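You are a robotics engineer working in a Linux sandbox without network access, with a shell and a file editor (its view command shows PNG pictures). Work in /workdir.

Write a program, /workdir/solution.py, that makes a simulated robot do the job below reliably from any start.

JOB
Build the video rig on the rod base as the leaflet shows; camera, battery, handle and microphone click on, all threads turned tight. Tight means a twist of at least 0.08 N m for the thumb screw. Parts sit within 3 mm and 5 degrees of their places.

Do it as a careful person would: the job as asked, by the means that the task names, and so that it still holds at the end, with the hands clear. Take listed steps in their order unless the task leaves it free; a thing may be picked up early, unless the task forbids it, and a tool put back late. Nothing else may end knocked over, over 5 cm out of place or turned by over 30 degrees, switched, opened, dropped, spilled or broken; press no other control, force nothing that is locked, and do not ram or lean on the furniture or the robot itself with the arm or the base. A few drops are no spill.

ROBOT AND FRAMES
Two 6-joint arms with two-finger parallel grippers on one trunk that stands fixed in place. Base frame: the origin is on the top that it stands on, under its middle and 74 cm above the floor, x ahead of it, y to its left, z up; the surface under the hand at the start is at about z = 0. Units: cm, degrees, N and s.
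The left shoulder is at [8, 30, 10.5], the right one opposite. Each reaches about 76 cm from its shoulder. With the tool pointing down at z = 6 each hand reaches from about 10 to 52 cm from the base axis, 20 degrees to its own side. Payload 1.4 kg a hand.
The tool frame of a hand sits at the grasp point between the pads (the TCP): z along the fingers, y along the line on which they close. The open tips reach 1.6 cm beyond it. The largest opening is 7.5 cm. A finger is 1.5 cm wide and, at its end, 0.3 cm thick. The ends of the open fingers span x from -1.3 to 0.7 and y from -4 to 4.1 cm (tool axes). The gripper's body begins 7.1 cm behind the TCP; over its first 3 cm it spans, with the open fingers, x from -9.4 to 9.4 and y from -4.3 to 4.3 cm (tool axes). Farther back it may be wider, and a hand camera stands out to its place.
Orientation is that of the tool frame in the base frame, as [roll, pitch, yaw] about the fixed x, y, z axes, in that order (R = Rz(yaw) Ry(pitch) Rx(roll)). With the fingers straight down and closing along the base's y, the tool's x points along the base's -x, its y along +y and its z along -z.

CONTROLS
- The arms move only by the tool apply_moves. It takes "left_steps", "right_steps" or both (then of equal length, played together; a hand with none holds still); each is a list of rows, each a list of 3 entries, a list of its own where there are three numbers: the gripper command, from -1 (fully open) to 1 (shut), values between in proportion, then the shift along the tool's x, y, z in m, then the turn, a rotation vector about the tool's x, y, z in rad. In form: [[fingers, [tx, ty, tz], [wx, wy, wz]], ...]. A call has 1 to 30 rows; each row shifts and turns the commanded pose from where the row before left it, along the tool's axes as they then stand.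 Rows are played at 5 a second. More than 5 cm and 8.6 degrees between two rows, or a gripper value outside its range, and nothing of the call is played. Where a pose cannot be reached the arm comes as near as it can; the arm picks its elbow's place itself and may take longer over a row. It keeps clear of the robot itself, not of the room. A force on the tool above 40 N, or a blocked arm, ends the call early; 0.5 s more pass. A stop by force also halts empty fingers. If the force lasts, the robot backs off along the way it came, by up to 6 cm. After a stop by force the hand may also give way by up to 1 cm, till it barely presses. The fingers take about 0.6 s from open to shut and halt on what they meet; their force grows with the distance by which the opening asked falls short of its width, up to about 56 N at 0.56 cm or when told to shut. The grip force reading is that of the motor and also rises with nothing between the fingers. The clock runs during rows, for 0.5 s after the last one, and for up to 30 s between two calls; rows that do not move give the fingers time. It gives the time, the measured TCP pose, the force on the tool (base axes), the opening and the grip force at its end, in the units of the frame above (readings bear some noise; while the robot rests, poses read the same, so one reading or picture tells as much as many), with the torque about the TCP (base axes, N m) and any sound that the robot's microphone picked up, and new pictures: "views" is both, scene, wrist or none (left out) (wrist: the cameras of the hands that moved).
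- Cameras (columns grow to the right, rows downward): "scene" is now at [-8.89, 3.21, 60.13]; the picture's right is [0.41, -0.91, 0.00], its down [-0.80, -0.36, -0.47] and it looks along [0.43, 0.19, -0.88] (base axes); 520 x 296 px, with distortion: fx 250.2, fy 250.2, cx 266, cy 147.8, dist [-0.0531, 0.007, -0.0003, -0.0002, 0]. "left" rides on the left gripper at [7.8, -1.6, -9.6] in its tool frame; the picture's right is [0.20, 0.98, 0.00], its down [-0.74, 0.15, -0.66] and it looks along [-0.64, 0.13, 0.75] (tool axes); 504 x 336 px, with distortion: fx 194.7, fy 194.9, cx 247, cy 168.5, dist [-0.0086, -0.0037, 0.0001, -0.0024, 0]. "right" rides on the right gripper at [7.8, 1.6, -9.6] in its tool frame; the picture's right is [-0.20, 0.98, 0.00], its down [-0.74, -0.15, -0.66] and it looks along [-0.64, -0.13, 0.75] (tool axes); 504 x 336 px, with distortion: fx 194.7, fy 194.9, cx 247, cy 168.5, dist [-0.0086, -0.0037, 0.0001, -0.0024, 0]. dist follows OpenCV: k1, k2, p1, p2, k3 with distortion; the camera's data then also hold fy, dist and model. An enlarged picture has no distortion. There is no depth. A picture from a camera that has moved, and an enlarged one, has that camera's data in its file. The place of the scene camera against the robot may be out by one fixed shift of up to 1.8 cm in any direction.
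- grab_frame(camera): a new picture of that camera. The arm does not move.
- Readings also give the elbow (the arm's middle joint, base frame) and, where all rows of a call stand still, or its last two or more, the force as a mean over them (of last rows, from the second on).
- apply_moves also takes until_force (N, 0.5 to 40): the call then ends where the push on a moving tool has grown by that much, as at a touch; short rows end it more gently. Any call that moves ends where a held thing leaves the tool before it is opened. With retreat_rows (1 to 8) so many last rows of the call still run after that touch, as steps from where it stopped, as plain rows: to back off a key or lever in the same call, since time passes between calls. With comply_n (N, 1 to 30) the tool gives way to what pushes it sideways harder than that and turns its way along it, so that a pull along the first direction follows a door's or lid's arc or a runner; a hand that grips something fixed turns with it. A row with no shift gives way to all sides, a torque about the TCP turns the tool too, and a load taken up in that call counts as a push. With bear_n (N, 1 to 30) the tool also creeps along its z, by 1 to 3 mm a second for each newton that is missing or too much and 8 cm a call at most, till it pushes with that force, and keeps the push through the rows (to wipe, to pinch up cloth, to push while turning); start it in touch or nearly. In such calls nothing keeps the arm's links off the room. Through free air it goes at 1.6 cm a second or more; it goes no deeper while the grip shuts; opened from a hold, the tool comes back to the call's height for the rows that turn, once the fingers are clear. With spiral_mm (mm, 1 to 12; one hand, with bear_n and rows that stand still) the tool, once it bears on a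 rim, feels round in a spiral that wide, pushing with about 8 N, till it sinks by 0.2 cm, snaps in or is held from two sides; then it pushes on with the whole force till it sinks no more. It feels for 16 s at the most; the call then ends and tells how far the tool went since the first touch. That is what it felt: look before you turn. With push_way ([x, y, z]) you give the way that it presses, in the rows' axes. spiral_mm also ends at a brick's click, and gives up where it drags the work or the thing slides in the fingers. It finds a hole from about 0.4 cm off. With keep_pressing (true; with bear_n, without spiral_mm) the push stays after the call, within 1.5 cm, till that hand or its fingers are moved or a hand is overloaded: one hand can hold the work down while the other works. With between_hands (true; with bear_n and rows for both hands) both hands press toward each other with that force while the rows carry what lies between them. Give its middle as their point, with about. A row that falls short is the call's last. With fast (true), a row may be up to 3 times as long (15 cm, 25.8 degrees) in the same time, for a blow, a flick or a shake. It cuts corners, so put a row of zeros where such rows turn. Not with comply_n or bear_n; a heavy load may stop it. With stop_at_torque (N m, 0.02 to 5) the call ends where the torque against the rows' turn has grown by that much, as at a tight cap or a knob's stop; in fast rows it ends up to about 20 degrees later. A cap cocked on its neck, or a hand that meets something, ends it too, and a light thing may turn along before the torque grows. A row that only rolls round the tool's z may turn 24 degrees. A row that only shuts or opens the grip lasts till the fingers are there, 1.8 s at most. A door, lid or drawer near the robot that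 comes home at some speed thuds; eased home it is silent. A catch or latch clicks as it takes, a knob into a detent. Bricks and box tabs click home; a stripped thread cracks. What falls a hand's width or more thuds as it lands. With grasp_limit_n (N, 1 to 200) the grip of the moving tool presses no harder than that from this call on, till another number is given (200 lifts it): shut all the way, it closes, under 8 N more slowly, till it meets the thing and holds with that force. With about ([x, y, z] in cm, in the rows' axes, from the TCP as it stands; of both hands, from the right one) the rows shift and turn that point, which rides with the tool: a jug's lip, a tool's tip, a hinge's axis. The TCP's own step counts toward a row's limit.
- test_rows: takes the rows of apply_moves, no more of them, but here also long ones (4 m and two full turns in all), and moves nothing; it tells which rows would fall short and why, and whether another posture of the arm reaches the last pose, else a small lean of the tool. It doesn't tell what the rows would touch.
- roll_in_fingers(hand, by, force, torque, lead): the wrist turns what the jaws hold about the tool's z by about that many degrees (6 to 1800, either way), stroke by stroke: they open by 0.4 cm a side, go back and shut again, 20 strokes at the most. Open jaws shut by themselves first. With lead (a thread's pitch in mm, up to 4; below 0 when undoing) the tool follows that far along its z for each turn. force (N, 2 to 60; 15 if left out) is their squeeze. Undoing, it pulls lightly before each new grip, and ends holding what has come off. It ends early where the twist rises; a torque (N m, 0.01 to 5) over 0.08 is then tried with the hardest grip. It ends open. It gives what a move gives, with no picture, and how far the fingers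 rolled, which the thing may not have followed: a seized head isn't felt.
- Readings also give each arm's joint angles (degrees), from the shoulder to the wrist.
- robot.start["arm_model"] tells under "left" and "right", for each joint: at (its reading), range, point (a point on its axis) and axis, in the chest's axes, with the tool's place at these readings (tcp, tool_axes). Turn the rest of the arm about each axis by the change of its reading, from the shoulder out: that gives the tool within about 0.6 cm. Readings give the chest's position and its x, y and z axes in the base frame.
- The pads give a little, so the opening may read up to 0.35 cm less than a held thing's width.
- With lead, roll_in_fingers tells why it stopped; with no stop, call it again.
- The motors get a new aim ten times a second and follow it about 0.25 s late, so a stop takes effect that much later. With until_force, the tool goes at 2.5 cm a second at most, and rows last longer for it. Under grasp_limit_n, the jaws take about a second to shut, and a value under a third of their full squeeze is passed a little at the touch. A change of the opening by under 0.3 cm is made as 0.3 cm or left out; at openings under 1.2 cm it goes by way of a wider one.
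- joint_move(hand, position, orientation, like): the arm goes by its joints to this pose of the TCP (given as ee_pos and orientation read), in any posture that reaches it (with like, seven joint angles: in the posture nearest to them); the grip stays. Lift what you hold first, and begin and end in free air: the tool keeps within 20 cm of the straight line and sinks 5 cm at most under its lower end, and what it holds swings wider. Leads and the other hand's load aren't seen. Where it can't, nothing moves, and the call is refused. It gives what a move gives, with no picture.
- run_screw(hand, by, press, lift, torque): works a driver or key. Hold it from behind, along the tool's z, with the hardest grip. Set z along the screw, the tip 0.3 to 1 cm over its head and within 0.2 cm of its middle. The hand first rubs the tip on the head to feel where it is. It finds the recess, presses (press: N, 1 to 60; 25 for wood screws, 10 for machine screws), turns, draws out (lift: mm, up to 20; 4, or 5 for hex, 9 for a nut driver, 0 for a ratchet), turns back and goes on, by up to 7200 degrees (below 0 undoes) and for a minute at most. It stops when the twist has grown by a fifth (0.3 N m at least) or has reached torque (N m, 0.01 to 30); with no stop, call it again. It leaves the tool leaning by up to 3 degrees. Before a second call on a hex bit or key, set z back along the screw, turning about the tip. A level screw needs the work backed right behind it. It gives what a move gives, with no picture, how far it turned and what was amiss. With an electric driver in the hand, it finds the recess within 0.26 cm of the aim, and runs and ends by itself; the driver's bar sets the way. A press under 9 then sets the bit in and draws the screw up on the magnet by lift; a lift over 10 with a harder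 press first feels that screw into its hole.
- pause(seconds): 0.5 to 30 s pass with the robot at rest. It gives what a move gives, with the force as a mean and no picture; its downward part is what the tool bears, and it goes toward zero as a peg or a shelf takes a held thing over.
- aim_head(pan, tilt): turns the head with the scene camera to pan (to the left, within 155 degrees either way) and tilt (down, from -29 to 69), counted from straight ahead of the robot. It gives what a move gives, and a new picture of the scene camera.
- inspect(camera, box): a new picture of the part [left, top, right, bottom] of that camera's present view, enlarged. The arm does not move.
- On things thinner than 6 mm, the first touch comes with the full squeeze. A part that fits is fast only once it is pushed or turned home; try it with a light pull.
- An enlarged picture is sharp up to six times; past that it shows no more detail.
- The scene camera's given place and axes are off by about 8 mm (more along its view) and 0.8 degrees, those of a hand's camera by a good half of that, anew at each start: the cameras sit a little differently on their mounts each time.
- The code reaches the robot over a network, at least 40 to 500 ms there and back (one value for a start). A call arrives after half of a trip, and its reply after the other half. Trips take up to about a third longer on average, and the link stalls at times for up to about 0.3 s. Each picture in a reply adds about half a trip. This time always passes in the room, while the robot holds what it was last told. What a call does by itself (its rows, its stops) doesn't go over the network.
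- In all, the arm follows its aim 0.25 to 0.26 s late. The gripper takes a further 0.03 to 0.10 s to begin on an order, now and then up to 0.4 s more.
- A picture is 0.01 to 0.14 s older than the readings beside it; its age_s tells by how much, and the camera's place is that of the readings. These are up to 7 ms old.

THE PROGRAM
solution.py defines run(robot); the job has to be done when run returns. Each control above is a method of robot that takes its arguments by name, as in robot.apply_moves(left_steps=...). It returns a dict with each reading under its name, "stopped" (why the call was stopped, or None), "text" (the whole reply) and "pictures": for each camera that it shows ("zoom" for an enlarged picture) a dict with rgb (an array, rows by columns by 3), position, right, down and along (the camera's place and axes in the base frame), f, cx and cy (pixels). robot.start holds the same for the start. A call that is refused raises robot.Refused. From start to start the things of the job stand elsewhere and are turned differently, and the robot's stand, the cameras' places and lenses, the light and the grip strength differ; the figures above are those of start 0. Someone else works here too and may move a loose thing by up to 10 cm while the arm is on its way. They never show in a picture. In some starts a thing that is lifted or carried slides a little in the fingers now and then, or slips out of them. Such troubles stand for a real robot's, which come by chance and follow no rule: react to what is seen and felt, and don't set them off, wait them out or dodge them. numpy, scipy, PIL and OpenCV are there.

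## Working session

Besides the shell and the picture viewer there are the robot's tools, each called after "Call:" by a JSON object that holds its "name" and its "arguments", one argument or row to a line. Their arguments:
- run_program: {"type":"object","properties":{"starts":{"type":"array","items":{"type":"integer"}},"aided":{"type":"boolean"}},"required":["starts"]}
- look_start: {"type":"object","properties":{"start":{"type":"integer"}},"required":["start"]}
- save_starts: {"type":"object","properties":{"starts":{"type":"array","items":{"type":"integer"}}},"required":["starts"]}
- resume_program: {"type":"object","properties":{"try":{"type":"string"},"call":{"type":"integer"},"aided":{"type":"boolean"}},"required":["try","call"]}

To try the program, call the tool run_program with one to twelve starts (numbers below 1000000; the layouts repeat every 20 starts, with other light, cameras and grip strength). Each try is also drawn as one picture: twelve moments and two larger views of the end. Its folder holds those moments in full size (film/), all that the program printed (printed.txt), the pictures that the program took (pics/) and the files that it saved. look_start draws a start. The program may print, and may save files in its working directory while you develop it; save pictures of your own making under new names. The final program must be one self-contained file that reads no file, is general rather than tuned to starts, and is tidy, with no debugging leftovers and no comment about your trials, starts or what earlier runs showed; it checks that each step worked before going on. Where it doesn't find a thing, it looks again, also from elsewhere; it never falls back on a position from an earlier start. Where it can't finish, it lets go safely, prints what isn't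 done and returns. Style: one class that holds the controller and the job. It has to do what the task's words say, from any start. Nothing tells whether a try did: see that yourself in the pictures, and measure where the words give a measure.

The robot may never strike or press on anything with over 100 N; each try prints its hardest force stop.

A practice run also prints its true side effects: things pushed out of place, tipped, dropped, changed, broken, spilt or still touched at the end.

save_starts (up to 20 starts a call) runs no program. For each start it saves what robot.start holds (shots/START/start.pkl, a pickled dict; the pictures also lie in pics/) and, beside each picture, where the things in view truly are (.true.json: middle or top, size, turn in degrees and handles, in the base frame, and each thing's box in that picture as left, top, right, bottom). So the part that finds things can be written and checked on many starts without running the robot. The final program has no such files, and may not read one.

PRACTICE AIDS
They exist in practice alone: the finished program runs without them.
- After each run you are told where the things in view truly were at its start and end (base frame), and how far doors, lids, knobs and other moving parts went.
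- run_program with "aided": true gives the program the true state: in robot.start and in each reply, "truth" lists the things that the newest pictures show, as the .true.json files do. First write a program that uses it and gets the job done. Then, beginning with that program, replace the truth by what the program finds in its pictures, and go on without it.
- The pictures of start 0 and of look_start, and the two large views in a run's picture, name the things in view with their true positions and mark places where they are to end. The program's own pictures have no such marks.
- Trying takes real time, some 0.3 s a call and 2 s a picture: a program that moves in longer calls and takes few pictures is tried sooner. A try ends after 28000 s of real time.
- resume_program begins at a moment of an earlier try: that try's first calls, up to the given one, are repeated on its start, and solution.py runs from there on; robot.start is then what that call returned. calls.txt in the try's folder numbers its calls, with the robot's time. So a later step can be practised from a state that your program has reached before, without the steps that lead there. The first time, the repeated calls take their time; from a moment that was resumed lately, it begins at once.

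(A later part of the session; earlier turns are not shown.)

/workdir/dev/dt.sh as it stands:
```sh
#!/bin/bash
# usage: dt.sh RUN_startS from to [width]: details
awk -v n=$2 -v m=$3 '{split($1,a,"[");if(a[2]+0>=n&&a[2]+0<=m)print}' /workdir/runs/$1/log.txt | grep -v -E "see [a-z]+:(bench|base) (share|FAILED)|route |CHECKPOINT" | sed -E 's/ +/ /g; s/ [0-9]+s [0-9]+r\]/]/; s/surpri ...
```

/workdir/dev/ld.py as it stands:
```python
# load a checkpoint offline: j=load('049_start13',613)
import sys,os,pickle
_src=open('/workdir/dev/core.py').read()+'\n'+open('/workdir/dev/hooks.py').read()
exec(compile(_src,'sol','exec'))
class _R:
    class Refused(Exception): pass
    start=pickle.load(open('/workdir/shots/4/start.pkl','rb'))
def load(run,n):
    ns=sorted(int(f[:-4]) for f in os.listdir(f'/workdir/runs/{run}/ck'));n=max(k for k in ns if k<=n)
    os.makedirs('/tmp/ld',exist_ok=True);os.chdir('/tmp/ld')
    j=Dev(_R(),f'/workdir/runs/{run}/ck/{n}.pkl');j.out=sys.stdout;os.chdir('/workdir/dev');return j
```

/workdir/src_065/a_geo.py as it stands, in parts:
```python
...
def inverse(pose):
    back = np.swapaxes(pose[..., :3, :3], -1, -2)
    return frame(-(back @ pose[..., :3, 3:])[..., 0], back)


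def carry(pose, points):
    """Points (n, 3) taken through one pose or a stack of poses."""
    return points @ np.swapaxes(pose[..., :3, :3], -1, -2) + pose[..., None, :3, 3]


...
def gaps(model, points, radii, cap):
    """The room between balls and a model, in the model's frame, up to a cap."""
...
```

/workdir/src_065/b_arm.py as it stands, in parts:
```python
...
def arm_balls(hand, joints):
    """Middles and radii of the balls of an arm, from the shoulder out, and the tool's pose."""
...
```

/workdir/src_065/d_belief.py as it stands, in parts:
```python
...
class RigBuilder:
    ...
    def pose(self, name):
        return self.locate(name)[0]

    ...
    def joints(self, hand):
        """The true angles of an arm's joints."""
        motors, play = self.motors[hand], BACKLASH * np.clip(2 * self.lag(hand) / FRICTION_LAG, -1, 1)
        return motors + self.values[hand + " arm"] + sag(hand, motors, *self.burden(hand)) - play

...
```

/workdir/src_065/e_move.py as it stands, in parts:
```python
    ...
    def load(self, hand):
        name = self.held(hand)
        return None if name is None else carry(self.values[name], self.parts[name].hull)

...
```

```bash
cd /workdir/src; cat b_arm.py
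```

```text
# ---------------------------------------------------------------- the robot's build

HANDS = ("left", "right")
SIDE = {"left": 1, "right": -1}
UPPER_ARM, FOREARM, WRIST_LINK, FOREARM_BEND = 26.4, 25.23, 7.4, np.radians(13.77)
FOREARM_ARCH = np.array([[0], [1.3], [1.2], [0.95], [0.7], [0.47], [0.24]])
WRIST_TO_TCP = np.array([4.4, 0, 16.6])
LOWER = np.radians([-143, -83, 24, -83, -83, -113])
UPPER = np.radians([143, 113, 168, 83, 83, 113])
RESERVE = np.radians(4.4)
FRICTION_LAG = np.radians([0.28, 0.25, 0.25, 0.22, 0.2, 0.15])
BACKLASH = np.radians([0.13, 0, 0, 0, 0, 0])
SAG_PER_NEWTON_METRE = np.radians([0, 0.06, 0.06, 0.4, 0.45, 0])
STIFFNESS = np.array([80, 80, 80, 10, 10, 10])
LINK_WEIGHTS = np.array([12.8, 9.8, 4.4, 3.9, 5.4])
GIVE = spread(0.06, 0.12)
WIDEST, EMPTY, MOST_DROOP = 7.5, 0.04, 3.55
FINGERTIP, TIP_CORNER = np.array([0.17, 0, 1.6]), np.array([0.38, 0.18, 0])

# Sections of a finger: z, then x of its back and front, then y of its inner and outer face.
FINGER = np.array([(1.6, -0.24, 0.59, 0, 0.21), (0.3, -1.46, 0.77, -0.03, 0.38), (-1.2, -2.72, 0.76, 0.04, 0.63),
                   (-4, -5, 0.81, 0.16, 1.74), (-5.5, -10, 0.8, 0.3, 2.4)])


def other_hand(hand):
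    return HANDS[hand == "left"]


def parked(hand):
    return np.radians([120 * SIDE[hand], 25, 65, 55, 0, 0])


def raised(joints):
    """The same swing and roll with the hand held high."""
    return joints * [1, 0, 0, 0, 0, 1] + np.radians([0, 10, 70, 65, 0, 0])


def skeleton(hand, joints):
    """A point on each joint's axis, the axes, and the tool's pose, in the robot's base frame."""
    swing, shoulder, elbow, pitch, yaw, roll = np.moveaxis(joints, -1, 0)
    plane = turn(2, swing)
    points = [np.broadcast_to([6, 30 * SIDE[hand], 10.5], plane.shape[:-1])]
    points.append(points[0] + 2 * plane[..., 0])
    for length, slope in ((UPPER_ARM, shoulder), (FOREARM, shoulder + elbow - FOREARM_BEND),
                          (WRIST_LINK, shoulder + elbow + pitch)):
        link = plane @ turn(1, slope)
        points.append(points[-1] + length * link[..., 2])
    axes = link @ turn(0, yaw) @ turn(2, roll)
    directions = [plane[..., 2]] + 3 * [plane[..., 1]] + [link[..., 0], axes[..., 2]]
    return np.stack(points + points[-1:], -2), np.stack(directions, -2), frame(points[-1] + axes @ WRIST_TO_TCP, axes)


def solve_arm(hand, tool):
    """Joint angles for tool poses in the robot's base frame."""
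    axes = tool[..., :3, :3]
    wrist = tool[..., :3, 3] - axes @ WRIST_TO_TCP - [6, 30 * SIDE[hand], 10.5]
    swing = np.arctan2(wrist[..., 1], wrist[..., 0])
    rest = turn(2, -swing) @ axes
    slope = (np.arctan2(rest[..., 0, 2], rest[..., 2, 2]) + 0.5) % (2 * np.pi) - 0.5
    out = np.hypot(wrist[..., 0], wrist[..., 1]) - 2 - WRIST_LINK * np.sin(slope)
    up = wrist[..., 2] - WRIST_LINK * np.cos(slope)
    bend = np.arccos(np.clip((out ** 2 + up ** 2 - UPPER_ARM ** 2 - FOREARM ** 2) / (2 * UPPER_ARM * FOREARM), -1, 1))
    shoulder = np.arctan2(out, up) - np.arctan2(FOREARM * np.sin(bend), UPPER_ARM + FOREARM * np.cos(bend))
    elbow = bend + FOREARM_BEND
    return np.stack([swing, shoulder, elbow, slope - shoulder - elbow, -np.arcsin(np.clip(rest[..., 1, 2], -1, 1)),
                     np.arctan2(rest[..., 1, 0], rest[..., 1, 1])], -1)


def leeway(joints):
    """Degrees left to the nearest joint limit, or till the wrist comes too near the axis of the swing."""
    slopes = np.cumsum(joints[..., 1:4], -1) - [0, FOREARM_BEND, 0]
    out = np.sin(slopes) @ [UPPER_ARM, FOREARM, WRIST_LINK]
    return np.minimum(np.degrees(np.minimum(joints - LOWER, UPPER - joints).min(-1)), 2 * (out - 9))


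def sag(hand, joints, point, weight):
    """How far the links hang below the motors' readings under their own weight and one at a point of the tool."""
    points, directions, tool = skeleton(hand, joints)
    middles = np.concatenate([(points[..., 1:4, :] + points[..., 2:5, :]) / 2,
                              carry(tool, np.array([(-4.4, 0, -11.6), (-3.4, 0, -6.6), point]))], -2)
    levers = middles[..., None, :, :] - points[..., None, :]
    arms = np.sum(np.cross(levers, -Z) * directions[..., None, :], -1) * np.triu(np.ones((6, 6)), -1)
    return arms @ np.r_[LINK_WEIGHTS, weight] / 100 * SAG_PER_NEWTON_METRE


def torques(hand, joints, point, weight):
    """The torque on each joint from a weight at a point of the tool."""
    points, directions, tool = skeleton(hand, joints)
    return np.cross(directions, carry(tool, point[..., None, :]) - points) @ Z * -weight / 100


def leeway_under(hand, joints, point, weight):
    """The leeway with such a weight, which also ends where it draws the tool too far from the motors' aim."""
    if weight < 1:
        return leeway(joints)
    yielded = torques(hand, joints, point, weight) / STIFFNESS
    droop = apart(skeleton(hand, joints)[2], skeleton(hand, joints - yielded)[2])[0]
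    return np.min([leeway(joints), leeway(joints - yielded), 20 * (MOST_DROOP - droop)], 0)


def lags_for(hand, joints, force):
    """How far beyond a posture the motors must aim to press down with the fingertips."""
    return torques(hand, joints, FINGERTIP, force) * (1 / STIFFNESS + SAG_PER_NEWTON_METRE)


def shortest_way(nodes, free):
    """A chain of postures from the first node to the second; its legs are checked only as they are needed."""
    lengths = np.linalg.norm((nodes[:, None] - nodes) * [1, 1, 0.8, 0.5, 0.5, 0.3], axis=2) + 0.1
    near = lengths <= np.sort(lengths)[:, :12].max(1)
    costs, checked = lengths.copy(), set()
    for attempt in range(300):
        if attempt == 25:
            costs *= near | near.T
        before = dijkstra(costs, indices=1, return_predecessors=True)[1]
        path = [0]
        while before[path[-1]] >= 0:
            path.append(before[path[-1]])
        if path[-1] != 1:
            break
        for a, b in sorted(set(zip(path, path[1:])) - checked):
            if not free(np.linspace(nodes[a], nodes[b], int(40 * lengths[a, b]))).all():
                costs[a, b] = costs[b, a] = 0
                break
            checked.add((a, b))
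        else:
            return nodes[path]
    return None


def fingers_shape(opening):
    """The two fingers as the hand's camera sees them: outlines only."""
    sections = [corners(row[1:3], row[3:] + opening / 2, row[0]) for row in FINGER[:4]]
    solids = [solid(np.vstack(pair) * [1, side, 1], "dark") for side in (1, -1) for pair in zip(sections, sections[1:])]
    for part in solids:
        part.edges = [edge[:4] + (False, 0.0) for edge in part.edges if edge[0][2] != edge[1][2] or edge[0][2] > 1.5]
    return shape(solids, 0.1)


def gripper_balls():
    """Balls that fill the shut gripper: middle, radius, and the shift along y for each cm of opening."""
    balls = []
    for z in (1.47, 1.1, 0.65, 0.1, -0.6, -1.4, -2.3, -3.3, -4.5, -5.7):
        back, front, inner, outer = (np.interp(-z, -FINGER[:, 0], FINGER[:, k]) for k in range(1, 5))
        radius = (outer - inner) / 2 + 0.02
        back -= np.interp(z, (-4.5, -3.3, 1.5), (0.6, 0.8, 0.0))
        for x in np.linspace(back + radius, front - radius, int((front - back) / (0.35 + 1.3 * radius)) + 2):
            balls += [(x, side * (inner + radius), z, radius, side / 2) for side in (1, -1)]
    balls += [(x, y, -7.1, 1.6, 0) for x in (-8.2, -5.6, -3, -0.4) for y in (-3.1, 0, 3.1)]
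    balls += [(-4.4, 0, z, 3.4, 0) for z in (-10.5, -13.5, -16.6)]
    return np.array(balls + [(0.5, 0, -11, 1.4, 0), (3, 0, -11, 1.4, 0), (5.5, 0, -11, 1.6, 0)])


GRIPPER = gripper_balls()


def hand_balls(hand, opening):
    """Middles and radii of the balls of a hand with its camera, in the tool's frame."""
    middles = GRIPPER[:, :3] + np.multiply.outer(opening, GRIPPER[:, 4])[..., None] * Y
    lens = np.broadcast_to([8.3, -1.7 * SIDE[hand], -10.3], middles.shape[:-2] + (1, 3))
    return np.concatenate([middles, lens], -2), np.r_[GRIPPER[:, 3], 2.1]


def arm_balls(hand, joints):
    """Middles and radii of the balls of an arm, from the shoulder out, and the tool's pose."""
    points, directions, tool = skeleton(hand, joints)
    links = [points[..., k, None, :] + np.outer(shares, np.ones(3)) * np.diff(points, axis=-2)[..., k, None, :]
             for k, shares in ((1, np.arange(7) / 7), (2, np.arange(7) / 7), (3, (0, 0.5)))]
    links[1] = links[1] + np.cross(links[1][..., 1:2, :] - links[1][..., :1, :], directions[..., 2:3, :]) * FOREARM_ARCH
    motor = points[..., 4:5, :] - np.array([[4.5], [7.3]]) * directions[..., 4:5, :]
    radii = np.r_[5.5, [4.3] * 6, 5.2, 4.5, [3.4] * 5, 4.2, 4.0, 3.9, 3.9]
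    return np.concatenate(links + [motor], -2), radii, tool


def stand_shape():
    """The post of the head and the feet of the arms."""
    solids = [drum(2, [(0, 7.2), (70, 7.2)], "dark", (-2, 0, 0))]
    for side in (1, -1):
        solids += [box((1.5, 10.5), both(10.5, 30 * side), (0, 2.2), "dark"),
                   drum(2, [(0, 5.5), (7, 5.5)], "dark", (6, 30 * side, 0))]
    return shape(solids, 5)
```

```bash
cd /workdir/src; cat e_move.py
```

```text
    # ------------------------------------------------------------ moving

    def obstacles(self, skip=()):
        fixed = [(self.stand, self.values["stand"]), (self.keep_out, np.eye(4)), (self.furniture, np.eye(4))]
        return fixed + [(kind.model, self.pose(name)) for name, kind in self.parts.items() if name not in skip]

    def room(self, hand, joints, opening, skip=(), load=None, cap=1.0, ahead=False):
        """The least room around an arm, its hand and the points of its load, for each posture.

        When planning ahead, the other arm counts as parked.
        """
        arm, arm_radii, tools = arm_balls(hand, joints)
        arm, tools = carry(self.values["stand"], arm), self.values["stand"] @ tools @ self.values[hand]
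        middles, radii = hand_balls(hand, opening)
        points, radii = carry(tools, middles), radii + 0.12 * np.minimum(radii, 3)
        if load is not None:
            points, radii = np.concatenate([points, carry(tools, load)], 1), np.r_[radii, np.zeros(len(load))]
        coarse = (radii > 1) | (np.arange(len(radii)) % 8 == 0)
        between = np.linalg.norm(points[:, coarse, None] - arm[:, None, :10], axis=3)
        least = (between - radii[coarse, None] - arm_radii[:10]).min((1, 2)) - 0.6
        points = np.concatenate([points, arm[:, 3:]], 1)
        radii = np.broadcast_to(np.r_[radii, arm_radii[3:] + 0.3], points.shape[:2])
        room = np.minimum(points[..., 2] - radii - floor_height(points) - self.headroom, cap)
        others, other_radii = self.balls(other_hand(hand), parked(other_hand(hand)) if ahead else None)
        other_radii = other_radii + 0.7 * (other_radii > 3.5)
        near = cdist(points.reshape(-1, 3), others[other_radii > 3]).min(1).reshape(room.shape) < (14 if ahead else 20)
        room[near] = np.minimum(room[near], (cdist(points[near], others) - other_radii).min(1) - radii[near])
        for model, pose in self.obstacles(skip if ahead else [*skip, self.held(hand)]):
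            near = np.sum((points - carry(pose, model.middle[None])[0]) ** 2, 2) < (model.radius + radii + cap) ** 2
            room[near] = np.minimum(room[near], gaps(model, carry(inverse(pose), points[near]), radii[near], cap))
        return np.minimum(room.min(1), least)

    def load(self, hand):
        name = self.held(hand)
        return None if name is None else carry(self.values[name], self.parts[name].hull)

    def route(self, hand, goal):
        """Postures that lead to a goal clear of everything; away from both ends the room has to widen."""
        ends, load, burden = np.array([self.joints(hand), goal]), self.load(hand), self.burden(hand)
        end_tools = skeleton(hand, ends)[2]
        lifted = np.vstack([solve_arm(hand, shifted(end_tools @ frame(-back * Z), up * Z))
                            for back, up in ((0, 3), (2.5, 0), (5, 0), (9, 0), (0, 7), (4, 4), (0, 12))]).clip(LOWER, UPPER)

        def room(joints):
            return self.room(hand, joints, self.opening(hand), (), load, self.margin + 0.1)
        allowed = np.minimum(0.7 * room(ends), room(ends) - 0.05)
        least_leeway = min(leeway_under(hand, ends, *burden).min(), -5) - 1
        for widening, count, scatter in ((0.12, 250, 0.2), (0.05, 400, 0.35), (0.02, 600, 0.5)):
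            def free(joints):
                distance, angle = apart(skeleton(hand, joints)[2][:, None], end_tools)
                wanted = np.minimum((allowed + widening * (distance + angle / 8)).min(1), self.margin)
                return (room(joints) >= wanted) & (leeway_under(hand, joints, *burden) > least_leeway)
            blend, height = self.rng.uniform(-0.15, 1.15, (count, 1)).clip(0, 1), self.rng.uniform(0, 1.2, (count, 1))
            nodes = ends[0] + blend * (ends[1] - ends[0])
            nodes = np.vstack([nodes + height * (raised(nodes) - nodes), np.repeat(lifted, count // 50, 0)])
            nodes = np.vstack([lifted, raised(ends), nodes + scatter * self.rng.standard_normal(nodes.shape)]).clip(LOWER, UPPER)
            path = shortest_way(np.vstack([ends, nodes[free(nodes)]]), free)
            if path is not None:
                return path
        raise RuntimeError(f"no clear way for the {hand} arm")

    def rows(self, hand, path, lags):
        """Rows that aim the motors by some lags beyond true postures, and the motors' last aim."""
        motors, burden = path - self.values[hand + " arm"], self.burden(hand)
        aims = (motors - sag(hand, motors, *burden) - torques(hand, motors, *burden) / STIFFNESS
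                + lags + BACKLASH * np.clip(2 * lags / FRICTION_LAG, -1, 1)).clip(LOWER - RESERVE, UPPER + RESERVE)
        tools = skeleton(hand, np.vstack([self.aims[hand], aims]))[2]
        steps = to_twist(inverse(tools[:-1]) @ tools[1:])
        return [[self.grip[hand], (step[:3] / 100).tolist(), step[3:].tolist()] for step in steps], aims[-1]

    def play(self, orders, **options):
        """Play each hand's rows and keep track of the motors' aims; tells whether a twist ended them."""
        steps = {hand + "_steps": rows for hand, (rows, _) in orders.items()}
        reply = self.note(self.robot.apply_moves(**steps, **options))
        stopped = reply["stopped"] or "out of reach" in reply["text"] and "a row fell short"
        for hand, (_, aim) in orders.items():
            self.aims[hand] = self.motors[hand] if stopped else aim
        if stopped and "torque grew" not in stopped:
            raise RuntimeError(f"a move was stopped: {stopped}")
        return bool(stopped)

    def relax(self, *hands, beyond=0.0):
        """Take the aims back to where the arms are, so that they carry their burdens and no longer push."""
        most = max(np.abs(self.lag(hand)).sum() for hand in hands)
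        shares = np.linspace(1, 0, min(int(most / 0.04) + 3, 31))[1:, None]
        if most > beyond:
            self.play({hand: self.rows(hand, self.joints(hand) + 0 * shares, shares * self.lag(hand)) for hand in hands})

    def assume_lag(self, hand, lags):
        self.aims[hand] = self.aims[hand] + lags - self.lag(hand)

    def drive(self, hand, path):
        """Go through postures in free air, where each joint that runs trails by its friction."""
        self.relax(hand, beyond=0.06)
        for piece in np.array_split(path, -(-len(path) // 29)):
            before, anchor, lags = self.motors[hand], self.joints(hand), [self.lag(hand).clip(-FRICTION_LAG, FRICTION_LAG)]
            piece = np.vstack([(anchor + piece[0]) / 2, piece])
            for joints in piece:
                moving = np.abs(joints - anchor) > np.radians(0.03)
                lags.append(np.where(moving, np.sign(joints - anchor) * FRICTION_LAG, lags[-1]))
                anchor = np.where(moving, joints, anchor)
            self.play({hand: self.rows(hand, piece, np.array(lags[1:]))})
            if self.held(hand) and self.opening(hand) < EMPTY:
                raise RuntimeError(f"the {self.held(hand)} has slipped out of the fingers")
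            off = apart(*skeleton(hand, np.array([piece[-1], self.joints(hand)]))[2])[0]
            if off > 0.7 and np.linalg.norm(self.reply[hand + "_contact_force"]) > 10 + self.burden(hand)[1]:
                raise RuntimeError(f"the {hand} hand has met something")
            ran = np.abs(self.motors[hand] - before) > np.radians(0.15)
            self.assume_lag(hand, np.where(ran, lags[-1], self.lag(hand).clip(-1.5 * FRICTION_LAG, 1.5 * FRICTION_LAG)))
            if off > 4:
                raise RuntimeError(f"the {hand} arm did not follow")

    def shake(self, hand, path, strength=2.5, fading=9):
        """Go through postures with a tremble that frees the joints of friction and fades at the end."""
        self.relax(hand, beyond=0.06)
        points, axes, tool = skeleton(hand, path[-1])
        signs = np.array(list(itertools.product((1, -1), repeat=6))) * FRICTION_LAG
        pattern = signs[np.linalg.norm(signs @ np.cross(axes, tool[:3, 3] + 2 * tool[:3, 2] - points), axis=1)[:32].argmin()]
        path = np.vstack([path] + fading * [path[-1]])
        left = np.arange(len(path))[::-1]
        lags = strength * np.outer(np.minimum(left / fading, 1) * (-1) ** left, pattern)
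        for piece in np.array_split(np.arange(len(path)), -(-len(path) // 30)):
            self.play({hand: self.rows(hand, path[piece], lags[piece])})

    def glide(self, hand, postures):
        """Go through postures by the joints, easing in and out of each leg."""
        path = []
        for a, b in zip(postures, postures[1:]):
            tools = skeleton(hand, np.linspace(a, b, 21))[2]
            distance, angle = apart(tools[:-1], tools[1:])
            shares = np.linspace(0, 1, int(20 * 1.5 * max(distance.max() / 4, angle.max() / 7)) + 3)[1:, None]
            path += list(a + (3 * shares ** 2 - 2 * shares ** 3) * (b - a))
        self.drive(hand, np.array(path))

    def travel(self, hand, joints):
        """Go to a posture through free air, with the other arm out of the way."""
        self.park(other_hand(hand))
        self.glide(hand, self.route(hand, joints))

    def idle(self, hand):
        """Whether a hand is empty but still out over the work."""
        return self.held(hand) is None and np.abs(self.joints(hand) - parked(hand)).max() > 0.2

    def park(self, *hands):
        for hand in filter(self.idle, hands):
            self.glide(hand, self.route(hand, parked(hand)))

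    def line(self, hand, tool, step, lean=0.0):
        """Postures along the straight way to a pose of the tool."""
        now = self.pose(hand)
        distance, angle = apart(now, tool)
        shares = np.sin(np.linspace(0, np.pi / 2, int(1.5 * max(distance, angle / 4) / step) + 3)[1:, None])
        path = self.joints_for(hand, now @ from_twist(shares * to_twist(inverse(now) @ tool)), lean)
        if leeway(path).min() < -4:
            raise RuntimeError(f"out of the {hand} arm's reach")
        return path

    def slide(self, hand, tool, step=0.8, lean=0.0):
        self.drive(hand, self.line(hand, tool, step, lean))

    def within_reach(self, hand, tool, lean):
        return self.values["stand"] @ skeleton(hand, self.joints_for(hand, tool, lean))[2] @ self.values[hand]

    def settle(self, hand, tool, tolerance, points=np.zeros((1, 3)), loose=np.zeros(3)):
        """Shake the arm in free air till these points of the tool are in place, less exactly along one way."""
        if max(np.divide(apart(self.pose(hand), tool), (1.5, 3))) > 1:
            self.slide(hand, tool)
        for attempt in range(5):
            self.shake(hand, self.joints_for(hand, tool[None]))
            self.assume_lag(hand, 0.4 * self.lag(hand).clip(-FRICTION_LAG, FRICTION_LAG))
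            errors = carry(self.pose(hand), points) - carry(tool, points)
            if np.linalg.norm(errors - 0.7 * np.outer(errors @ loose, loose), axis=1).max() < tolerance + 0.015 * attempt:
                break

    def set_fingers(self, hand, opening, **options):
        self.grip[hand] = float(np.clip(1 - 2 * opening / WIDEST, -1, 1))
        self.play({hand: ([[self.grip[hand], [0, 0, 0], [0, 0, 0]]], self.aims[hand])}, **options)

    def obscured(self, hand, point, eyes):
        """Which lines of sight to a point the other arm or a thing blocks."""
        spots = (point + np.linspace(0.08, 0.8, 14)[:, None, None] * (eyes - point)).reshape(-1, 3)
        middles, radii = self.balls(other_hand(hand))
        room = [gaps(model, carry(inverse(pose), spots), np.zeros(len(spots)), 1) for model, pose in self.obstacles()
                if np.linalg.norm(carry(pose, model.middle[None]) - point) > 1]
        return (np.min(room + [(cdist(spots, middles) - radii).min(1)], 0).reshape(14, -1) < 0.3).any(0)

    def peer(self, hand, point, reach, used, across=np.zeros(3)):
        """Bring a hand's camera to a new posture that sees a point from this far, best at right angles to some way."""
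        self.park(other_hand(hand))
        yaw, lean, side = np.radians(corners(np.arange(-180, 180, 15), np.arange(-45, 76, 15), (-45, -25, 0, 25, 45))).T
        tools = frame(axes=turn(2, yaw) @ turn(1, np.pi - lean) @ turn(0, side))
        mount = self.values[hand + " camera"]
        gaze = unit(mount[:3, 2] - 0.3 * mount[:3, 1])
        tools[:, :3, 3] = point - tools[:, :3, :3] @ (mount[:3, 3] + reach * gaze)
        joints = self.joints_for(hand, tools)
        gazes, joints = tools[leeway(joints) > 3, :3, :3] @ gaze, joints[leeway(joints) > 3]
        if not len(joints):
            return False
        costs = 4 * np.linalg.norm(gazes + Z, axis=1) + 10 * np.abs(gazes @ across) + 8 * self.obscured(hand, point, point - reach * gazes)
        costs += 0.3 * np.linalg.norm(joints - self.joints(hand), axis=1)
        for other in used:
            costs += 6 * np.exp(-np.linalg.norm(joints - other, axis=1))
        for index in np.argsort(costs):
            if self.room(hand, joints[index:index + 1], self.opening(hand), (), self.load(hand), 5.0) > self.margin + 0.5:
                self.travel(hand, joints[index])
                used.append(joints[index])
                return True
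        return False

    def calibrate(self, hand):
        """Learn the arm's errors from looks at the rod base in different postures."""
        used, seen = [], 0
        for point, reach in (((2, 6), 30), ((0, 0), 25), ((6, 8), 23), ((0, -3), 23), ((0, 5), 22), ((3, 3), 28), ((5, 0), 26), ((0, 0), 32)):
            if not self.peer(hand, np.r_[point, 5] + 3 * SIDE[hand] * Y, reach, used):
                continue
            view = self.take(hand)
            if self.observe(view, "bench", 0.55, 1 if seen else 4):
                seen += 1
                self.observe(view, hand, 0.6, 2)
                self.learn_board(view)
                if seen == 5:
                    return
        if seen < 2:
            raise RuntimeError(f"the {hand} hand's camera did not find the rod base")
```

```bash
cd /workdir/dev; grep "leant" /workdir/runs/063_start70/log.txt | cut -c1-330 | head -5; python3 - <<'EOF'
import pickle
c=pickle.load(open('/workdir/runs/065_start90/calls.pkl','rb'))
for i in range(244,252):
    x=c[i]
    print(i, type(x))
    if isinstance(x,dict):
        print({k:(str(v)[:200]) for k,v in x.items() if k not in('pictures',)})
    else:
        print([str(v)[:900] for v in x])
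    if i>248: break
EOF
cat /workdir/runs/065_start90/printed.txt | tail -20 | cut -c1-400
```

```text
[350 1018s 1365r]   play left 10 {} lag [-0.32 -0.84  3.59  0.74 -0.12 -0.29] F [1.5, -0.2, -1.1] w 1.54 ['the left upper arm leant on something, up to 13 N']
244 <class 'tuple'>
['245', 'apply_moves', "{'left_steps': [[0.584, [0.0006765639763982278, -0.0005553489474317531, 0.0023151594831877544], [0.004294314646547269, 0.005047558946224159, -0.0012005614008281389]], [0.584, [0.0014105184432916572, 0.0001237668147369675, 0.0021351296490268014], [-0.0011181961690239887, 0.009505268828612329, -0.006340179255254554]], [0.584, [0.0031151384023162974, -0.0016365276574565968, 0.006078033008875865], [0.011370547443392325, 0.013461749225454483, -0.004434376261441671]], [0.584, [0.0009443162861636267, -0.0007753272090991459, 0.0037480798024789584], [0.005243392574179996, 0.006265653078652236, -0.0007771244225466065]], [0.584, [0.0007069367163614615, -0.0005796253750082059, 0.0028832175684922845], [0.003993919829694308, 0.0047567751798320256, -0.0005732714481365888]], [0.584, [0.00043595161234012637, -0.0003570283345055003, 0.0018158543586827935], [0.002499242403913594, 0.0029693846108570328, -0.", '{\'stopped\': None, \'text\': "t: 691.8\\nleft_ee_pos: [48.66, 2.83, 4.74]\\nleft_orientation: [-168.0, 22.6, 112.0]\\nleft_contact_force: [1.2, 0.3, 0.1]\\nleft_wrist_torque: [-0.01, 0.01, 0.01]\\nleft_grip_width: 1.45\\nleft_grip_force: 0.1\\nleft_joint angles: [27.9, 60.9, 0.0, 30.5, 78.9, 66.3, -40.5]\\nleft_elbow: [28.2, 18.31, 23.3]\\nright_ee_pos: [-18.42, -72.25, 19.98]\\nright_orientation: [178.1, 39.5, 56.7]\\nright_contact_force: [-0.9, 0.0, 0.1]\\nright_wrist_torque: [0.02, 0.0, -0.01]\\nright_grip_width: 2.59\\nright_grip_force: 0.0\\nright_joint angles: [-120.2, 23.6, 0.0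, 64.9, 52.0, 90.1, 2.4]\\nright_elbow: [-0.3, -40.9, 34.71]\\nleft joints allow a turn about the tool\'s z of: [70.0, -10.0]\\nchest position: [0.0, -0.01, 10.49]\\nchest axes: [[1.0, 0.0, 0.0], [0.0, 1.0, 0.0], [0.0, 0.0, 1.0]]\\nhead pan, tilt: [0.1, 55.0]", \'t\': 691.8, \'left_ee_pos\': [48.66, 2.83, 4.74], \'left_orientation\': [-1']
245 <class 'tuple'>
['246', 'inspect', "{'camera': 'left', 'box': [166, 103, 334, 215]}", "{'stopped': None, 'text': '2.95 times; it has an f, cx and cy of its own', '2.95 times; it has an f, cx and cy of its own': ''}"]
246 <class 'tuple'>
['247', 'apply_moves', "{'left_steps': [[0.584, [-0.0026762830366006797, 0.0008092849889142429, 0.0005717539981303688], [-0.0030562677754639393, -0.00478575459680114, 0.0031059784660182944]], [0.584, [-0.0005828060275678837, 0.0002178991256486995, 0.0023462809503654735], [0.0014290075381722515, 0.0016979707375715874, -0.000297297365900459]], [0.584, [-0.001161460999700843, 0.00045786029043490826, 0.004339381846820043], [0.0009542280313380189, 0.001114921986057507, 0.000600977806737759]], [0.584, [-0.0023488941076288228, 0.0016452082945775715, 0.003952331362620356], [-0.004247840013152349, -0.005155156042445635, 0.0039438222280278315]], [0.584, [-0.000766087247419165, 0.00029660770270091064, 0.002857496047479726], [-2.952286460320753e-05, -0.00012769201236945555, 0.0008567505402019292]], [0.584, [-0.00048607674050639817, 0.0001891312425302516, 0.001793350714458981], [-0.00027379690697447044, -0.00039934282678151", '{\'stopped\': None, \'text\': "t: 694.3\\nleft_ee_pos: [49.02, 1.61, 3.19]\\nleft_orientation: [-168.1, 22.9, 111.6]\\nleft_contact_force: [1.2, 0.5, 1.4]\\nleft_wrist_torque: [0.0, -0.07, 0.01]\\nleft_grip_width: 1.45\\nleft_grip_force: 0.0\\nleft_joint angles: [28.9, 64.5, 0.0, 27.1, 78.2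, 66.4, -39.8]\\nleft_elbow: [28.6, 17.5, 21.9]\\nright_ee_pos: [-18.42, -72.25, 19.98]\\nright_orientation: [178.1, 39.5, 56.7]\\nright_contact_force: [0.0, 0.0, 0.7]\\nright_wrist_torque: [0.02, -0.02, -0.02]\\nright_grip_width: 2.59\\nright_grip_force: 0.1\\nright_joint angles: [-120.2, 23.6, 0.0, 64.9, 52.0, 90.1, 2.4]\\nright_elbow: [-0.3, -40.9, 34.71]\\nleft joints allow a turn about the tool\'s z of: [80.0, -10.0]\\nchest position: [0.0, -0.01, 10.49]\\nchest axes: [[1.0, 0.0, 0.0], [0.0, 1.0, 0.0], [0.0, 0.0, 1.0]]\\nhead pan, tilt: [0.1, 55.0]", \'t\': 694.3, \'left_ee_pos\': [49.02, 1.61, 3.19], \'left_orientation\': [-16']
247 <class 'tuple'>
['248', 'apply_moves', "{'left_steps': [[0.584, [0.016016189292408462, -0.009545939772882619, 0.012786963566941303], [0.057535851581903184, 0.07595111730151362, -0.02475963832300999]], [0.584, [0.01313603399147091, 0.005730720829366262, 0.003387739497711788], [0.027226096090349317, 0.009258821260928985, -0.05309429279535889]], [0.584, [-0.011406625928318235, -0.0059205462265668985, -0.0028291819305648145], [-0.023880065532898242, -0.007977371368320874, 0.04736028811374275]], [0.584, [0.010301794668371738, 0.004845025694365504, 0.002383217804526101], [0.0205050500159942, 0.006789866121971368, -0.04157931528280138]], [0.584, [-0.008698313690030445, -0.004743327033898623, -0.0018395154203841636], [-0.01715647935783794, -0.005518138907555833, 0.03583872318117256]], [0.584, [0.0074805435174585535, 0.0039205767877597, 0.0013778316005834056], [0.013783382818014119, 0.004321079534716502, -0.03006436007921751]], [0.584,", '{\'stopped\': \'stopped in row 5 (left hand): the arm was blocked (upper arm on something outside); the commanded pose is now the measured one\', \'text\': "t: 695.8\\nleft_ee_pos: [50.93, 1.0, 5.04]\\nleft_orientation: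 [-171.6, 26.8, 111.1]\\nleft_contact_force: [0.1, 0.2, 0.4]\\nleft_wrist_torque: [-0.05, -0.01, 0.02]\\nleft_grip_width: 1.36\\nleft_grip_force: 0.1\\nleft_joint angles: [28.4, 68.2, 0.0, 15.7, 80.6, 66.3, -39.2]\\nleft_elbow: [29.29, 17.42, 20.28]\\nright_ee_pos: [-18.37, -72.27, 19.98]\\nright_orientation: [178.1, 39.4, 56.8]\\nright_contact_force: [-1.3, -0.4, 1.2]\\nright_wrist_torque: [0.0, 0.02, -0.01]\\nright_grip_width: 2.59\\nright_grip_force: 0.0\\nright_joint angles: [-120.1, 23.6, 0.0, 64.9, 52.0, 90.1, 2.4]\\nright_elbow: [-0.3, -40.9, 34.71]\\nleft joints allow a turn about the tool\'s z of: [80.0, 0.0]\\nthe left upper arm leant on something, up to 44 N\\nchest position: [0.0, -0.01']
248 <class 'tuple'>
['249', 'apply_moves', "{'left_steps': [[0.584, [0.017609982419783458, -0.006018117921274637, 0.01476322972119791], [0.0448716927679619, 0.055010294997739025, -0.031099545177552968]], [0.584, [0.0, 0.0, 0.0], [0.0, 0.0, 0.0]]], 'right_steps': [[0.30666666666666664, [0.00040433526048971657, 0.0009086823958756085, 0.0005344590381553971], [-0.0002549608832217435, 0.002494795475576577, -0.003288715331032374]], [0.30666666666666664, [0.00041232003121194794, 0.0018717999978891697, 0.0005606508248359887], [-0.0015129496352483467, 0.0024015560347628822, -0.004815104239363397]]]}", '{\'stopped\': None, \'text\': "t: 697.3\\nleft_ee_pos: [50.36, 1.23, 4.42]\\nleft_orientation: [-170.3, 25.6, 111.4]\\nleft_contact_force: [-3.1, 2.1, 0.6]\\nleft_wrist_torque: [-0.07, -0.2, -0.05]\\nleft_grip_width: 1.36\\nleft_grip_force: 0.0\\nleft_joint angles: [28.5, 66.8, 0.0, 20.0, 79.5, 66.2, -39.4]\\nleft_elbow: [29.11, 17.52, 20.89]\\nright_ee_pos: [-18.25, -72.32, 20.02]\\nright_orientation: [178.3, 39.3, 57.2]\\nright_contact_force: [0.4, 2.0, -0.4]\\nright_wrist_torque: [0.02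, 0.0, 0.03]\\nright_grip_width: 2.59\\nright_grip_force: 0.1\\nright_joint angles: [-120.0, 23.8, 0.0, 64.5, 52.4, 90.1, 2.2]\\nright_elbow: [-0.27, -40.99, 34.7]\\nleft joints allow a turn about the tool\'s z of: [80.0, 0.0]\\nright joints allow a turn about the tool\'s z of: [120.0, -120.0]\\nthe left upper arm leant on something, up to 17 N\\nchest position: [0.0, -0.01, 10.49]\\nchest axes: [[1.0, 0.0, 0.0001], [0.0, 1.0, 0.0']
249 <class 'tuple'>
['250', 'apply_moves', "{'left_steps': [[0.3706666666666666, [0, 0, 0], [0, 0, 0]]]}", '{\'stopped\': None, \'text\': "t: 698.1\\nleft_ee_pos: [50.37, 1.24, 4.42]\\nleft_orientation: [-170.3, 25.6, 111.4]\\nleft_contact_force: [-4.1, 0.9, 0.9]\\nleft_mean force: [-3.52, 1.66, 1.02]\\nleft_wrist_torque: [-0.11, -0.16, -0.06]\\nleft_grip_width: 2.35\\nleft_grip_force: 0.0\\nleft_joint angles: [28.4, 66.8, 0.0, 20.0, 79.5, 66.2, -39.4]\\nleft_elbow: [29.11, 17.52, 20.89]\\nright_ee_pos: [-18.25, -72.33, 20.03]\\nright_orientation: [178.3, 39.3, 57.2]\\nright_contact_force: [0.9, 1.1, -0.5]\\nright_mean force: [0.71, 1.41, -0.78]\\nright_wrist_torque: [-0.03, -0.06, 0.03]\\nright_grip_width: 2.59\\nright_grip_force: 0.1\\nright_joint angles: [-119.9, 23.8, 0.0, 64.5, 52.4, 90.1, 2.2]\\nright_elbow: [-0.27, -40.99, 34.7]\\nleft joints allow a turn about the tool\'s z of: [80.0, 0.0]\\nthe left upper arm leant on something, up to 17 N\\nchest position: [0.0, -0.01, 10.49]\\nchest axes: [[1.0, 0.0, 0.0001],']
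left [] troubles 4
```

```bash
cd /workdir/runs/065_start90; ls pics | head -5; ls pics | wc -l; ls film; ls pics | awk -F_ '$1+0>=236 && $1+0<=262' | head -30; sed -n 236,256p calls.txt | cut -c1-150; grep -n "\[24[0-9] " log.txt | cut -c1-260 | head -60
```

```text
000_left.json
000_left.png
000_right.json
000_right.png
000_scene.json
898
00_0s.png
01_83s.png
02_142s.png
03_305s.png
04_474s.png
05_847s.png
06_1050s.png
07_1444s.png
08_1786s.png
09_2451s.png
10_2866s.png
11_3196s.png
238_zoom.json
238_zoom.png
239_zoom.json
239_zoom.png
244_zoom.json
244_zoom.png
246_zoom.json
246_zoom.png
262_zoom.json
262_zoom.png
236 642.1 s apply_moves
237 648.5 s apply_moves
238 648.6 s inspect
239 648.7 s inspect
240 650.2 s inspect
241 677.2 s apply_moves
242 683.4 s apply_moves
243 689.3 s apply_moves
244 689.4 s inspect
245 691.8 s apply_moves
246 691.9 s inspect
247 694.3 s apply_moves
248 695.8 s apply_moves
249 697.3 s apply_moves
250 698.1 s apply_moves
251 699.3 s apply_moves
252 702.0 s apply_moves
253 707.0 s apply_moves
254 711.6 s apply_moves
255 711.6 s inspect
256 711.7 s inspect
335:[240 648s 1053r]   see scene:thumb screw 1 share 0.95 n 88 surprise 0.1 moved 0.02cm 0.4deg colour 0.85
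336:[240 648s 1053r] identify thumb screw 1 [18.4  11.2   1.88] True [18.27 11.89  1.77  1.04  1.32 -1.03]
337:[240 648s 1064r] PLAN thumb screw 2 11.3s 24>lH r0:10.4
338:[240 648s 1082r] PLAN thumb screw 1 17.3s 45>rT45 lH r0:6.8
339:[240 648s 1082r] PICK thumb screw 2 left w 0.46 grasp [-1.17  0.31 -1.44] [ 0.93 -0.25  0.26]
340:[241 677s 1094r]   play left 1 {} lag [ 0.09  0.2  -0.29  0.    0.25 -0.16] F [0.6, -0.4, -0.9] w 1.45 []
341:[241 677s 1094r]   route left 2 nodes 0.1s to [-27.  61.  28.  82.  25.  42.]
342:[242 683s 1098r]   resync left None [-0.31 -0.79  1.8  -0.88 -0.19 -0.27]
343:[243 689s 1101r]   resync left None [-0.21 -0.73  2.08 -0.93 -0.12  0.18]
344:[244 689s 1102r]   see left:bench share 0.97 n 81 surprise 10.8 moved 0.29cm 0.1deg
345:[244 689s 1102r]   see left:base FAILED n 0
346:[244 689s 1102r]   see left:thumb screw 2 share 0.95 n 123 surprise 1.9 moved 0.05cm 1.3deg colour 0.82
347:[245 692s 1103r]   resync left None [ 0.05 -0.99  2.27 -0.98  0.   -0.09]
348:[246 692s 1104r]   see left:bench share 0.98 n 57 surprise 1.6 moved 0.03cm 0.1deg
349:[246 692s 1104r]   see left:base FAILED n 0
350:[246 692s 1104r]   see left:thumb screw 2 share 0.96 n 95 surprise 0.7 moved 0.06cm 0.3deg colour 0.82
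351:[247 694s 1106r]   resync left None [-0.01 -0.64  1.46 -1.27  0.01  0.07]
352:[248 696s 1108r]   play left 10 {} lag [0. 0. 0. 0. 0. 0.] F [0.1, 0.2, 0.4] w 1.36 ['the left upper arm leant on something, up to 44 N', 'hardest press of base, trunk or arm so far: 43 N', 'stopped in row 5 (left hand): the arm was blocked (upper arm on s
353:[248 696s 1108r] TROUBLE  a move was stopped: stopped in row 5 (left hand): the arm was blocked (upper arm on something outside); the commanded pose is now the measured one ['fit', 'fit', 'fetch', 'bring', 'pick', 'pick', 'seize', 'settle', 'settle', 'shak
354:[248 696s 1108r] CHECKPOINT trouble
356:[248 696s 1108r] RECOVER False
357:[249 697s 1111r]   play left 2 {} lag [ 0.07  1.8  -0.59  1.46 -0.14 -0.21] F [-3.1, 2.1, 0.6] w 1.36 ['the left upper arm leant on something, up to 17 N', 'hardest press of base, trunk or arm so far: 43 N']
358:[249 697s 1111r]   play right 2 {} lag [-0.01 -0.16  0.35 -0.34 -0.03  0.18] F [0.4, 2.0, -0.4] w 2.59 ['the left upper arm leant on something, up to 17 N', 'hardest press of base, trunk or arm so far: 43 N']
```

View /workdir/runs/065_start90/film.png

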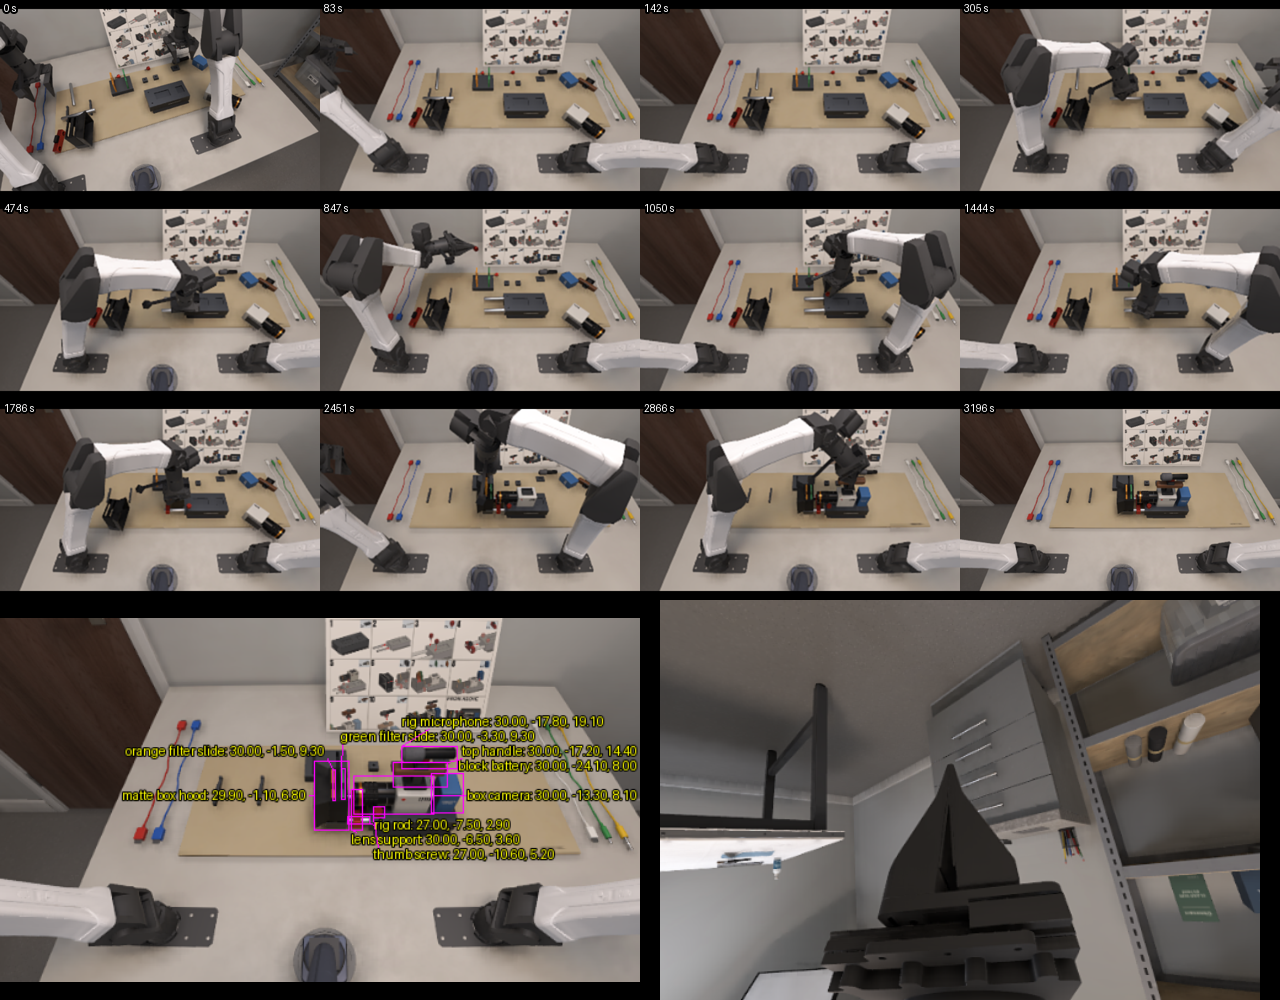

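```bash
cd /workdir/dev; python3 - <<'EOF'
from ld import *
import numpy as np
np.set_printoptions(precision=2,suppress=True,linewidth=200)
j=load('065_start90',248)
print(j.joints('left')*57.3)
for q in ([-28.9,64.5,27.1,78.2,23.6,39.8],[-28.4,68.2,15.7,80.6,23.7,39.2]):
    pass
q=j.joints('left')
for dq in (0,):
    arm,r,tool=arm_balls('left',q[None])
    arm=carry(j.values['stand'],arm)[0]
    for n,k in j.parts.items():
        g=gaps(k.model,carry(inverse(j.pose(n)),arm),r,8)
        if g.min()<7: print(n,j.pose(n)[:3,3],g)
    print(arm[:8])
print(j.margin,j.headroom)
print(j.values['stand'])
import pickle
s=pickle.load(open('/workdir/shots/4/start.pkl','rb'))
for k in s['arm_model']['left']['joints'] if 'joints' in s['arm_model']['left'] else s['arm_model']['left'].items(): print(k)
j=load('063_start70',351)
EOF
./dt.sh 063_start70 340 356 220 | grep -v "see "
```

```text
[-28.25  69.68  15.38  82.87  24.57  40.7 ]
hood [-6.69 39.02  0.85] [7.6  5.35 2.25 0.29 0.76 2.03 3.42 4.04 8.   8.   8.   8.   8.   8.   8.   8.   8.   8.  ]
lens support [-5.99 46.    0.79] [7.61 7.27 6.85 7.08 8.   8.   8.   8.   8.   8.   8.   8.   8.   8.   8.   8.   8.   8.  ]
[[-21.42  47.    10.4 ]
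 [-18.32  45.35  11.77]
 [-15.22  43.69  13.13]
 [-12.11  42.03  14.49]
 [ -9.01  40.38  15.85]
 [ -5.91  38.72  17.21]
 [ -2.81  37.06  18.58]
 [  0.29  35.4   19.94]]
1.5 0.0
[[  1.    -0.01  -0.02 -28.81]
 [  0.01   1.    -0.    17.93]
 [  0.02   0.     1.    -0.3 ]
 [  0.     0.     0.     1.  ]]
('at', [0.38, 25.15, 0.0, 75.62, 80.06, 89.82, 0.07])
('range', [[-148.0, 173.0], [-88.0, 118.0], [0.0, 0.0], [2.0, 175.0], [-88.0, 88.0], [2.0, 178.0], [-118.0, 118.0]])
('point', [[6.0, 30.0, -4.09], [8.0, 29.98, 0.0], [8.0, 29.98, 0.0], [19.22, 29.91, 23.9], [44.41, 29.74, 25.22], [48.25, 29.72, 17.76], [44.25, 29.74, 14.29]])
('axis', [[0.0, 0.0, -1.0], [0.0066, 1.0, 0.0], [0.0, 0.0, 0.0], [0.0066, 1.0, 0.0], [0.0066, 1.0, 0.0], [0.9999, -0.0066, -0.0145], [0.0145, 0.003, 0.9999]])
('slides', [False, False, False, False, False, False, False])
('tcp', [39.66, 29.72, 1.25])
('tool_axes', [[-0.9999, 0.0053, 0.0145], [0.0053, 1.0, -0.0031], [-0.0145, -0.003, -0.9999]])
[342] PLAN scr 2 10.9s 29>lH r0:10.1
[342] PICK scr 2 left w 0.46 grasp [-1.12 0.3 -1.6] [0.89 -0.24 0.38]
[343] play left 1 {} lag [0.14 0.11 0. 0.11 -0.03 -0.15] F [0.6, -1.1, -1.2] w 1.54 []
[344] resync left None [-0.6 -0.68 1.35 -0.69 -0.52 -0.23]
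[345] resync left None [0.15 -1.31 3.2 -1.43 -0.03 0.28]
[349] resync left None [-0.04 -0.66 1.54 -1.79 0. -0.21]
[350] play left 10 {} lag [-0.32 -0.84 3.59 0.74 -0.12 -0.29] F [1.5, -0.2, -1.1] w 1.54 ['the left upper arm leant on something, up to 13 N']
[350] resync left None [0.21 0.74 -3.49 -0.65 0.07 0.23]
[351] resync left None [0.07 -0.36 1.23 0.61 0.13 0.07]
[352] resync left None [0. 1.14 -2.18 0.49 -0.07 -0.26]
[353] resync left None [0.02 -0.32 1.03 0.52 0.02 0.19]
[354] settle in 5 [-0.49 0.12 -0.06] 0.51
[355] play left 1 {'grasp_limit_n': 200} lag [-0.04 0.35 -1.04 0.24 0.01 0.02] F [2.8, -0.3, 1.7] w 0.31 []
```

```bash
cd /workdir/dev; python3 - <<'EOF'
import pickle,glob,re,ast
import numpy as np
for f in sorted(glob.glob('/workdir/runs/06[35]_*/calls.pkl')):
    c=pickle.load(open(f,'rb'))
    low=[];tight=0;lean=[]
    for x in c:
        r=x[3]
        if not isinstance(r,dict): continue
        for h in('left','right'):
            a=r.get(h+'_joint angles')
            if a and a[3]<32: low.append((x[0],h[0],a[3]))
        t=r.get('text','')
        if x[1]=='roll_in_fingers': 
            m=[l for l in t.split('\n') if 'twist' in l or 'torque' in l and 'wrist' not in l]
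            if any('rose to the torque' in l for l in m): tight+=1
        if 'leant' in t: lean.append(x[0])
    groups=[]
    for n,h,a in low:
        if groups and n-groups[-1][1]<12 and groups[-1][2]==h: groups[-1][1]=n;groups[-1][3]=min(groups[-1][3],a)
        else: groups.append([n,n,h,a])
    print(f.split('/')[-2],'tight',tight,'lean',lean,groups)
EOF
grep -n "leeway" /workdir/src/f_plan.py /workdir/src/g_hands.py /workdir/src/h_job.py /workdir/src/d_belief.py; cat pp.py | head -40
```

```text
063_start61 tight 2 lean [] []
063_start62 tight 2 lean [] []
063_start63 tight 2 lean [] []
063_start64 tight 2 lean [] [[610, 610, 'l', 28.4]]
063_start65 tight 2 lean [] []
063_start66 tight 2 lean [] []
063_start67 tight 2 lean [] []
063_start68 tight 2 lean [] []
063_start69 tight 2 lean [] []
063_start70 tight 2 lean [350] [[347, 357, 'l', 19.9]]
063_start71 tight 2 lean [] []
063_start72 tight 2 lean [] []
065_start73 tight 2 lean [] []
065_start74 tight 2 lean [] []
065_start75 tight 2 lean [] []
065_start76 tight 2 lean [] []
065_start77 tight 2 lean [] []
065_start78 tight 2 lean [] []
065_start79 tight 2 lean [] []
065_start80 tight 2 lean [] []
065_start82 tight 2 lean [] [[842, 842, 'r', 31.3]]
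065_start85 tight 2 lean [] []
065_start87 tight 2 lean [] []
065_start90 tight 2 lean [248, 249, 250, 251] [[243, 252, 'l', 15.7]]
/workdir/src/f_plan.py:15:                left = np.minimum(left, leeway_under(hand, self.joints_for(hand, at, lean), middles, 0 if back else kind.weight))
/workdir/src/f_plan.py:17:            short = -leeway(self.joints_for(hand, tools[spins, which])).clip(max=0)
/workdir/src/f_plan.py:178:                left = np.minimum(left, leeway_under(hand, joints, self.middle(name, inverse(grasp)), weight))
/workdir/src/g_hands.py:298:            free = np.flatnonzero((leeway(postures) > 0.5) & (self.room(hand, postures, 3.0, [name]) > 0.3))
/workdir/src/g_hands.py:344:            order = order[np.min([leeway(at[order]) for at in (joints, above, joints + lags)], 0) > 0.5][:150]
/workdir/src/h_job.py:251:            free = (leeway(joints) > 0) & (self.room(hand, joints, self.opening(hand), (), self.load(hand)) > 0.05)
# pp.py RUN:k ... : the program's pictures by the dev call number
import cv2,numpy as np,glob,sys,pickle,os
def pics(run):
    c=pickle.load(open(f'/workdir/runs/{run}/calls.pkl','rb'))
    ns=[n for n,name,k,r in c if name in('inspect','grab_frame','aim_head')]
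    fs=sorted((f for f in glob.glob(f'/workdir/runs/{run}/pics/*.png') if not os.path.basename(f).startswith('000')),key=lambda f:int(os.path.basename(f).split('_')[0]))
    return list(zip(ns,fs))
if __name__=='__main__':
    out=[]
    for a in sys.argv[1:]:
        run,n=a.split(':');n,_,k=n.partition('.')
        L=[f for m,f in pics(run) if m>=int(n)];f=L[int(k or 0)];im=cv2.imread(f);im=np.uint8(255*(im/255)**.55)
        im=cv2.resize(im,(630,420) if im.shape[0]>300 else (630,359),interpolation=cv2.INTER_CUBIC);im=np.pad(im,((0,420-len(im)),(0,0),(0,0)))
        cv2.putText(im,a+' '+os.path.basename(f),(4,16),0,.5,(0,0,255),1);out.append(im)
    out+=[0*out[0]]*(len(out)%2)
    cv2.imwrite('/tmp/h.png',np.vstack([np.hstack(out[i:i+2]) for i in range(0,len(out),2)]))
```

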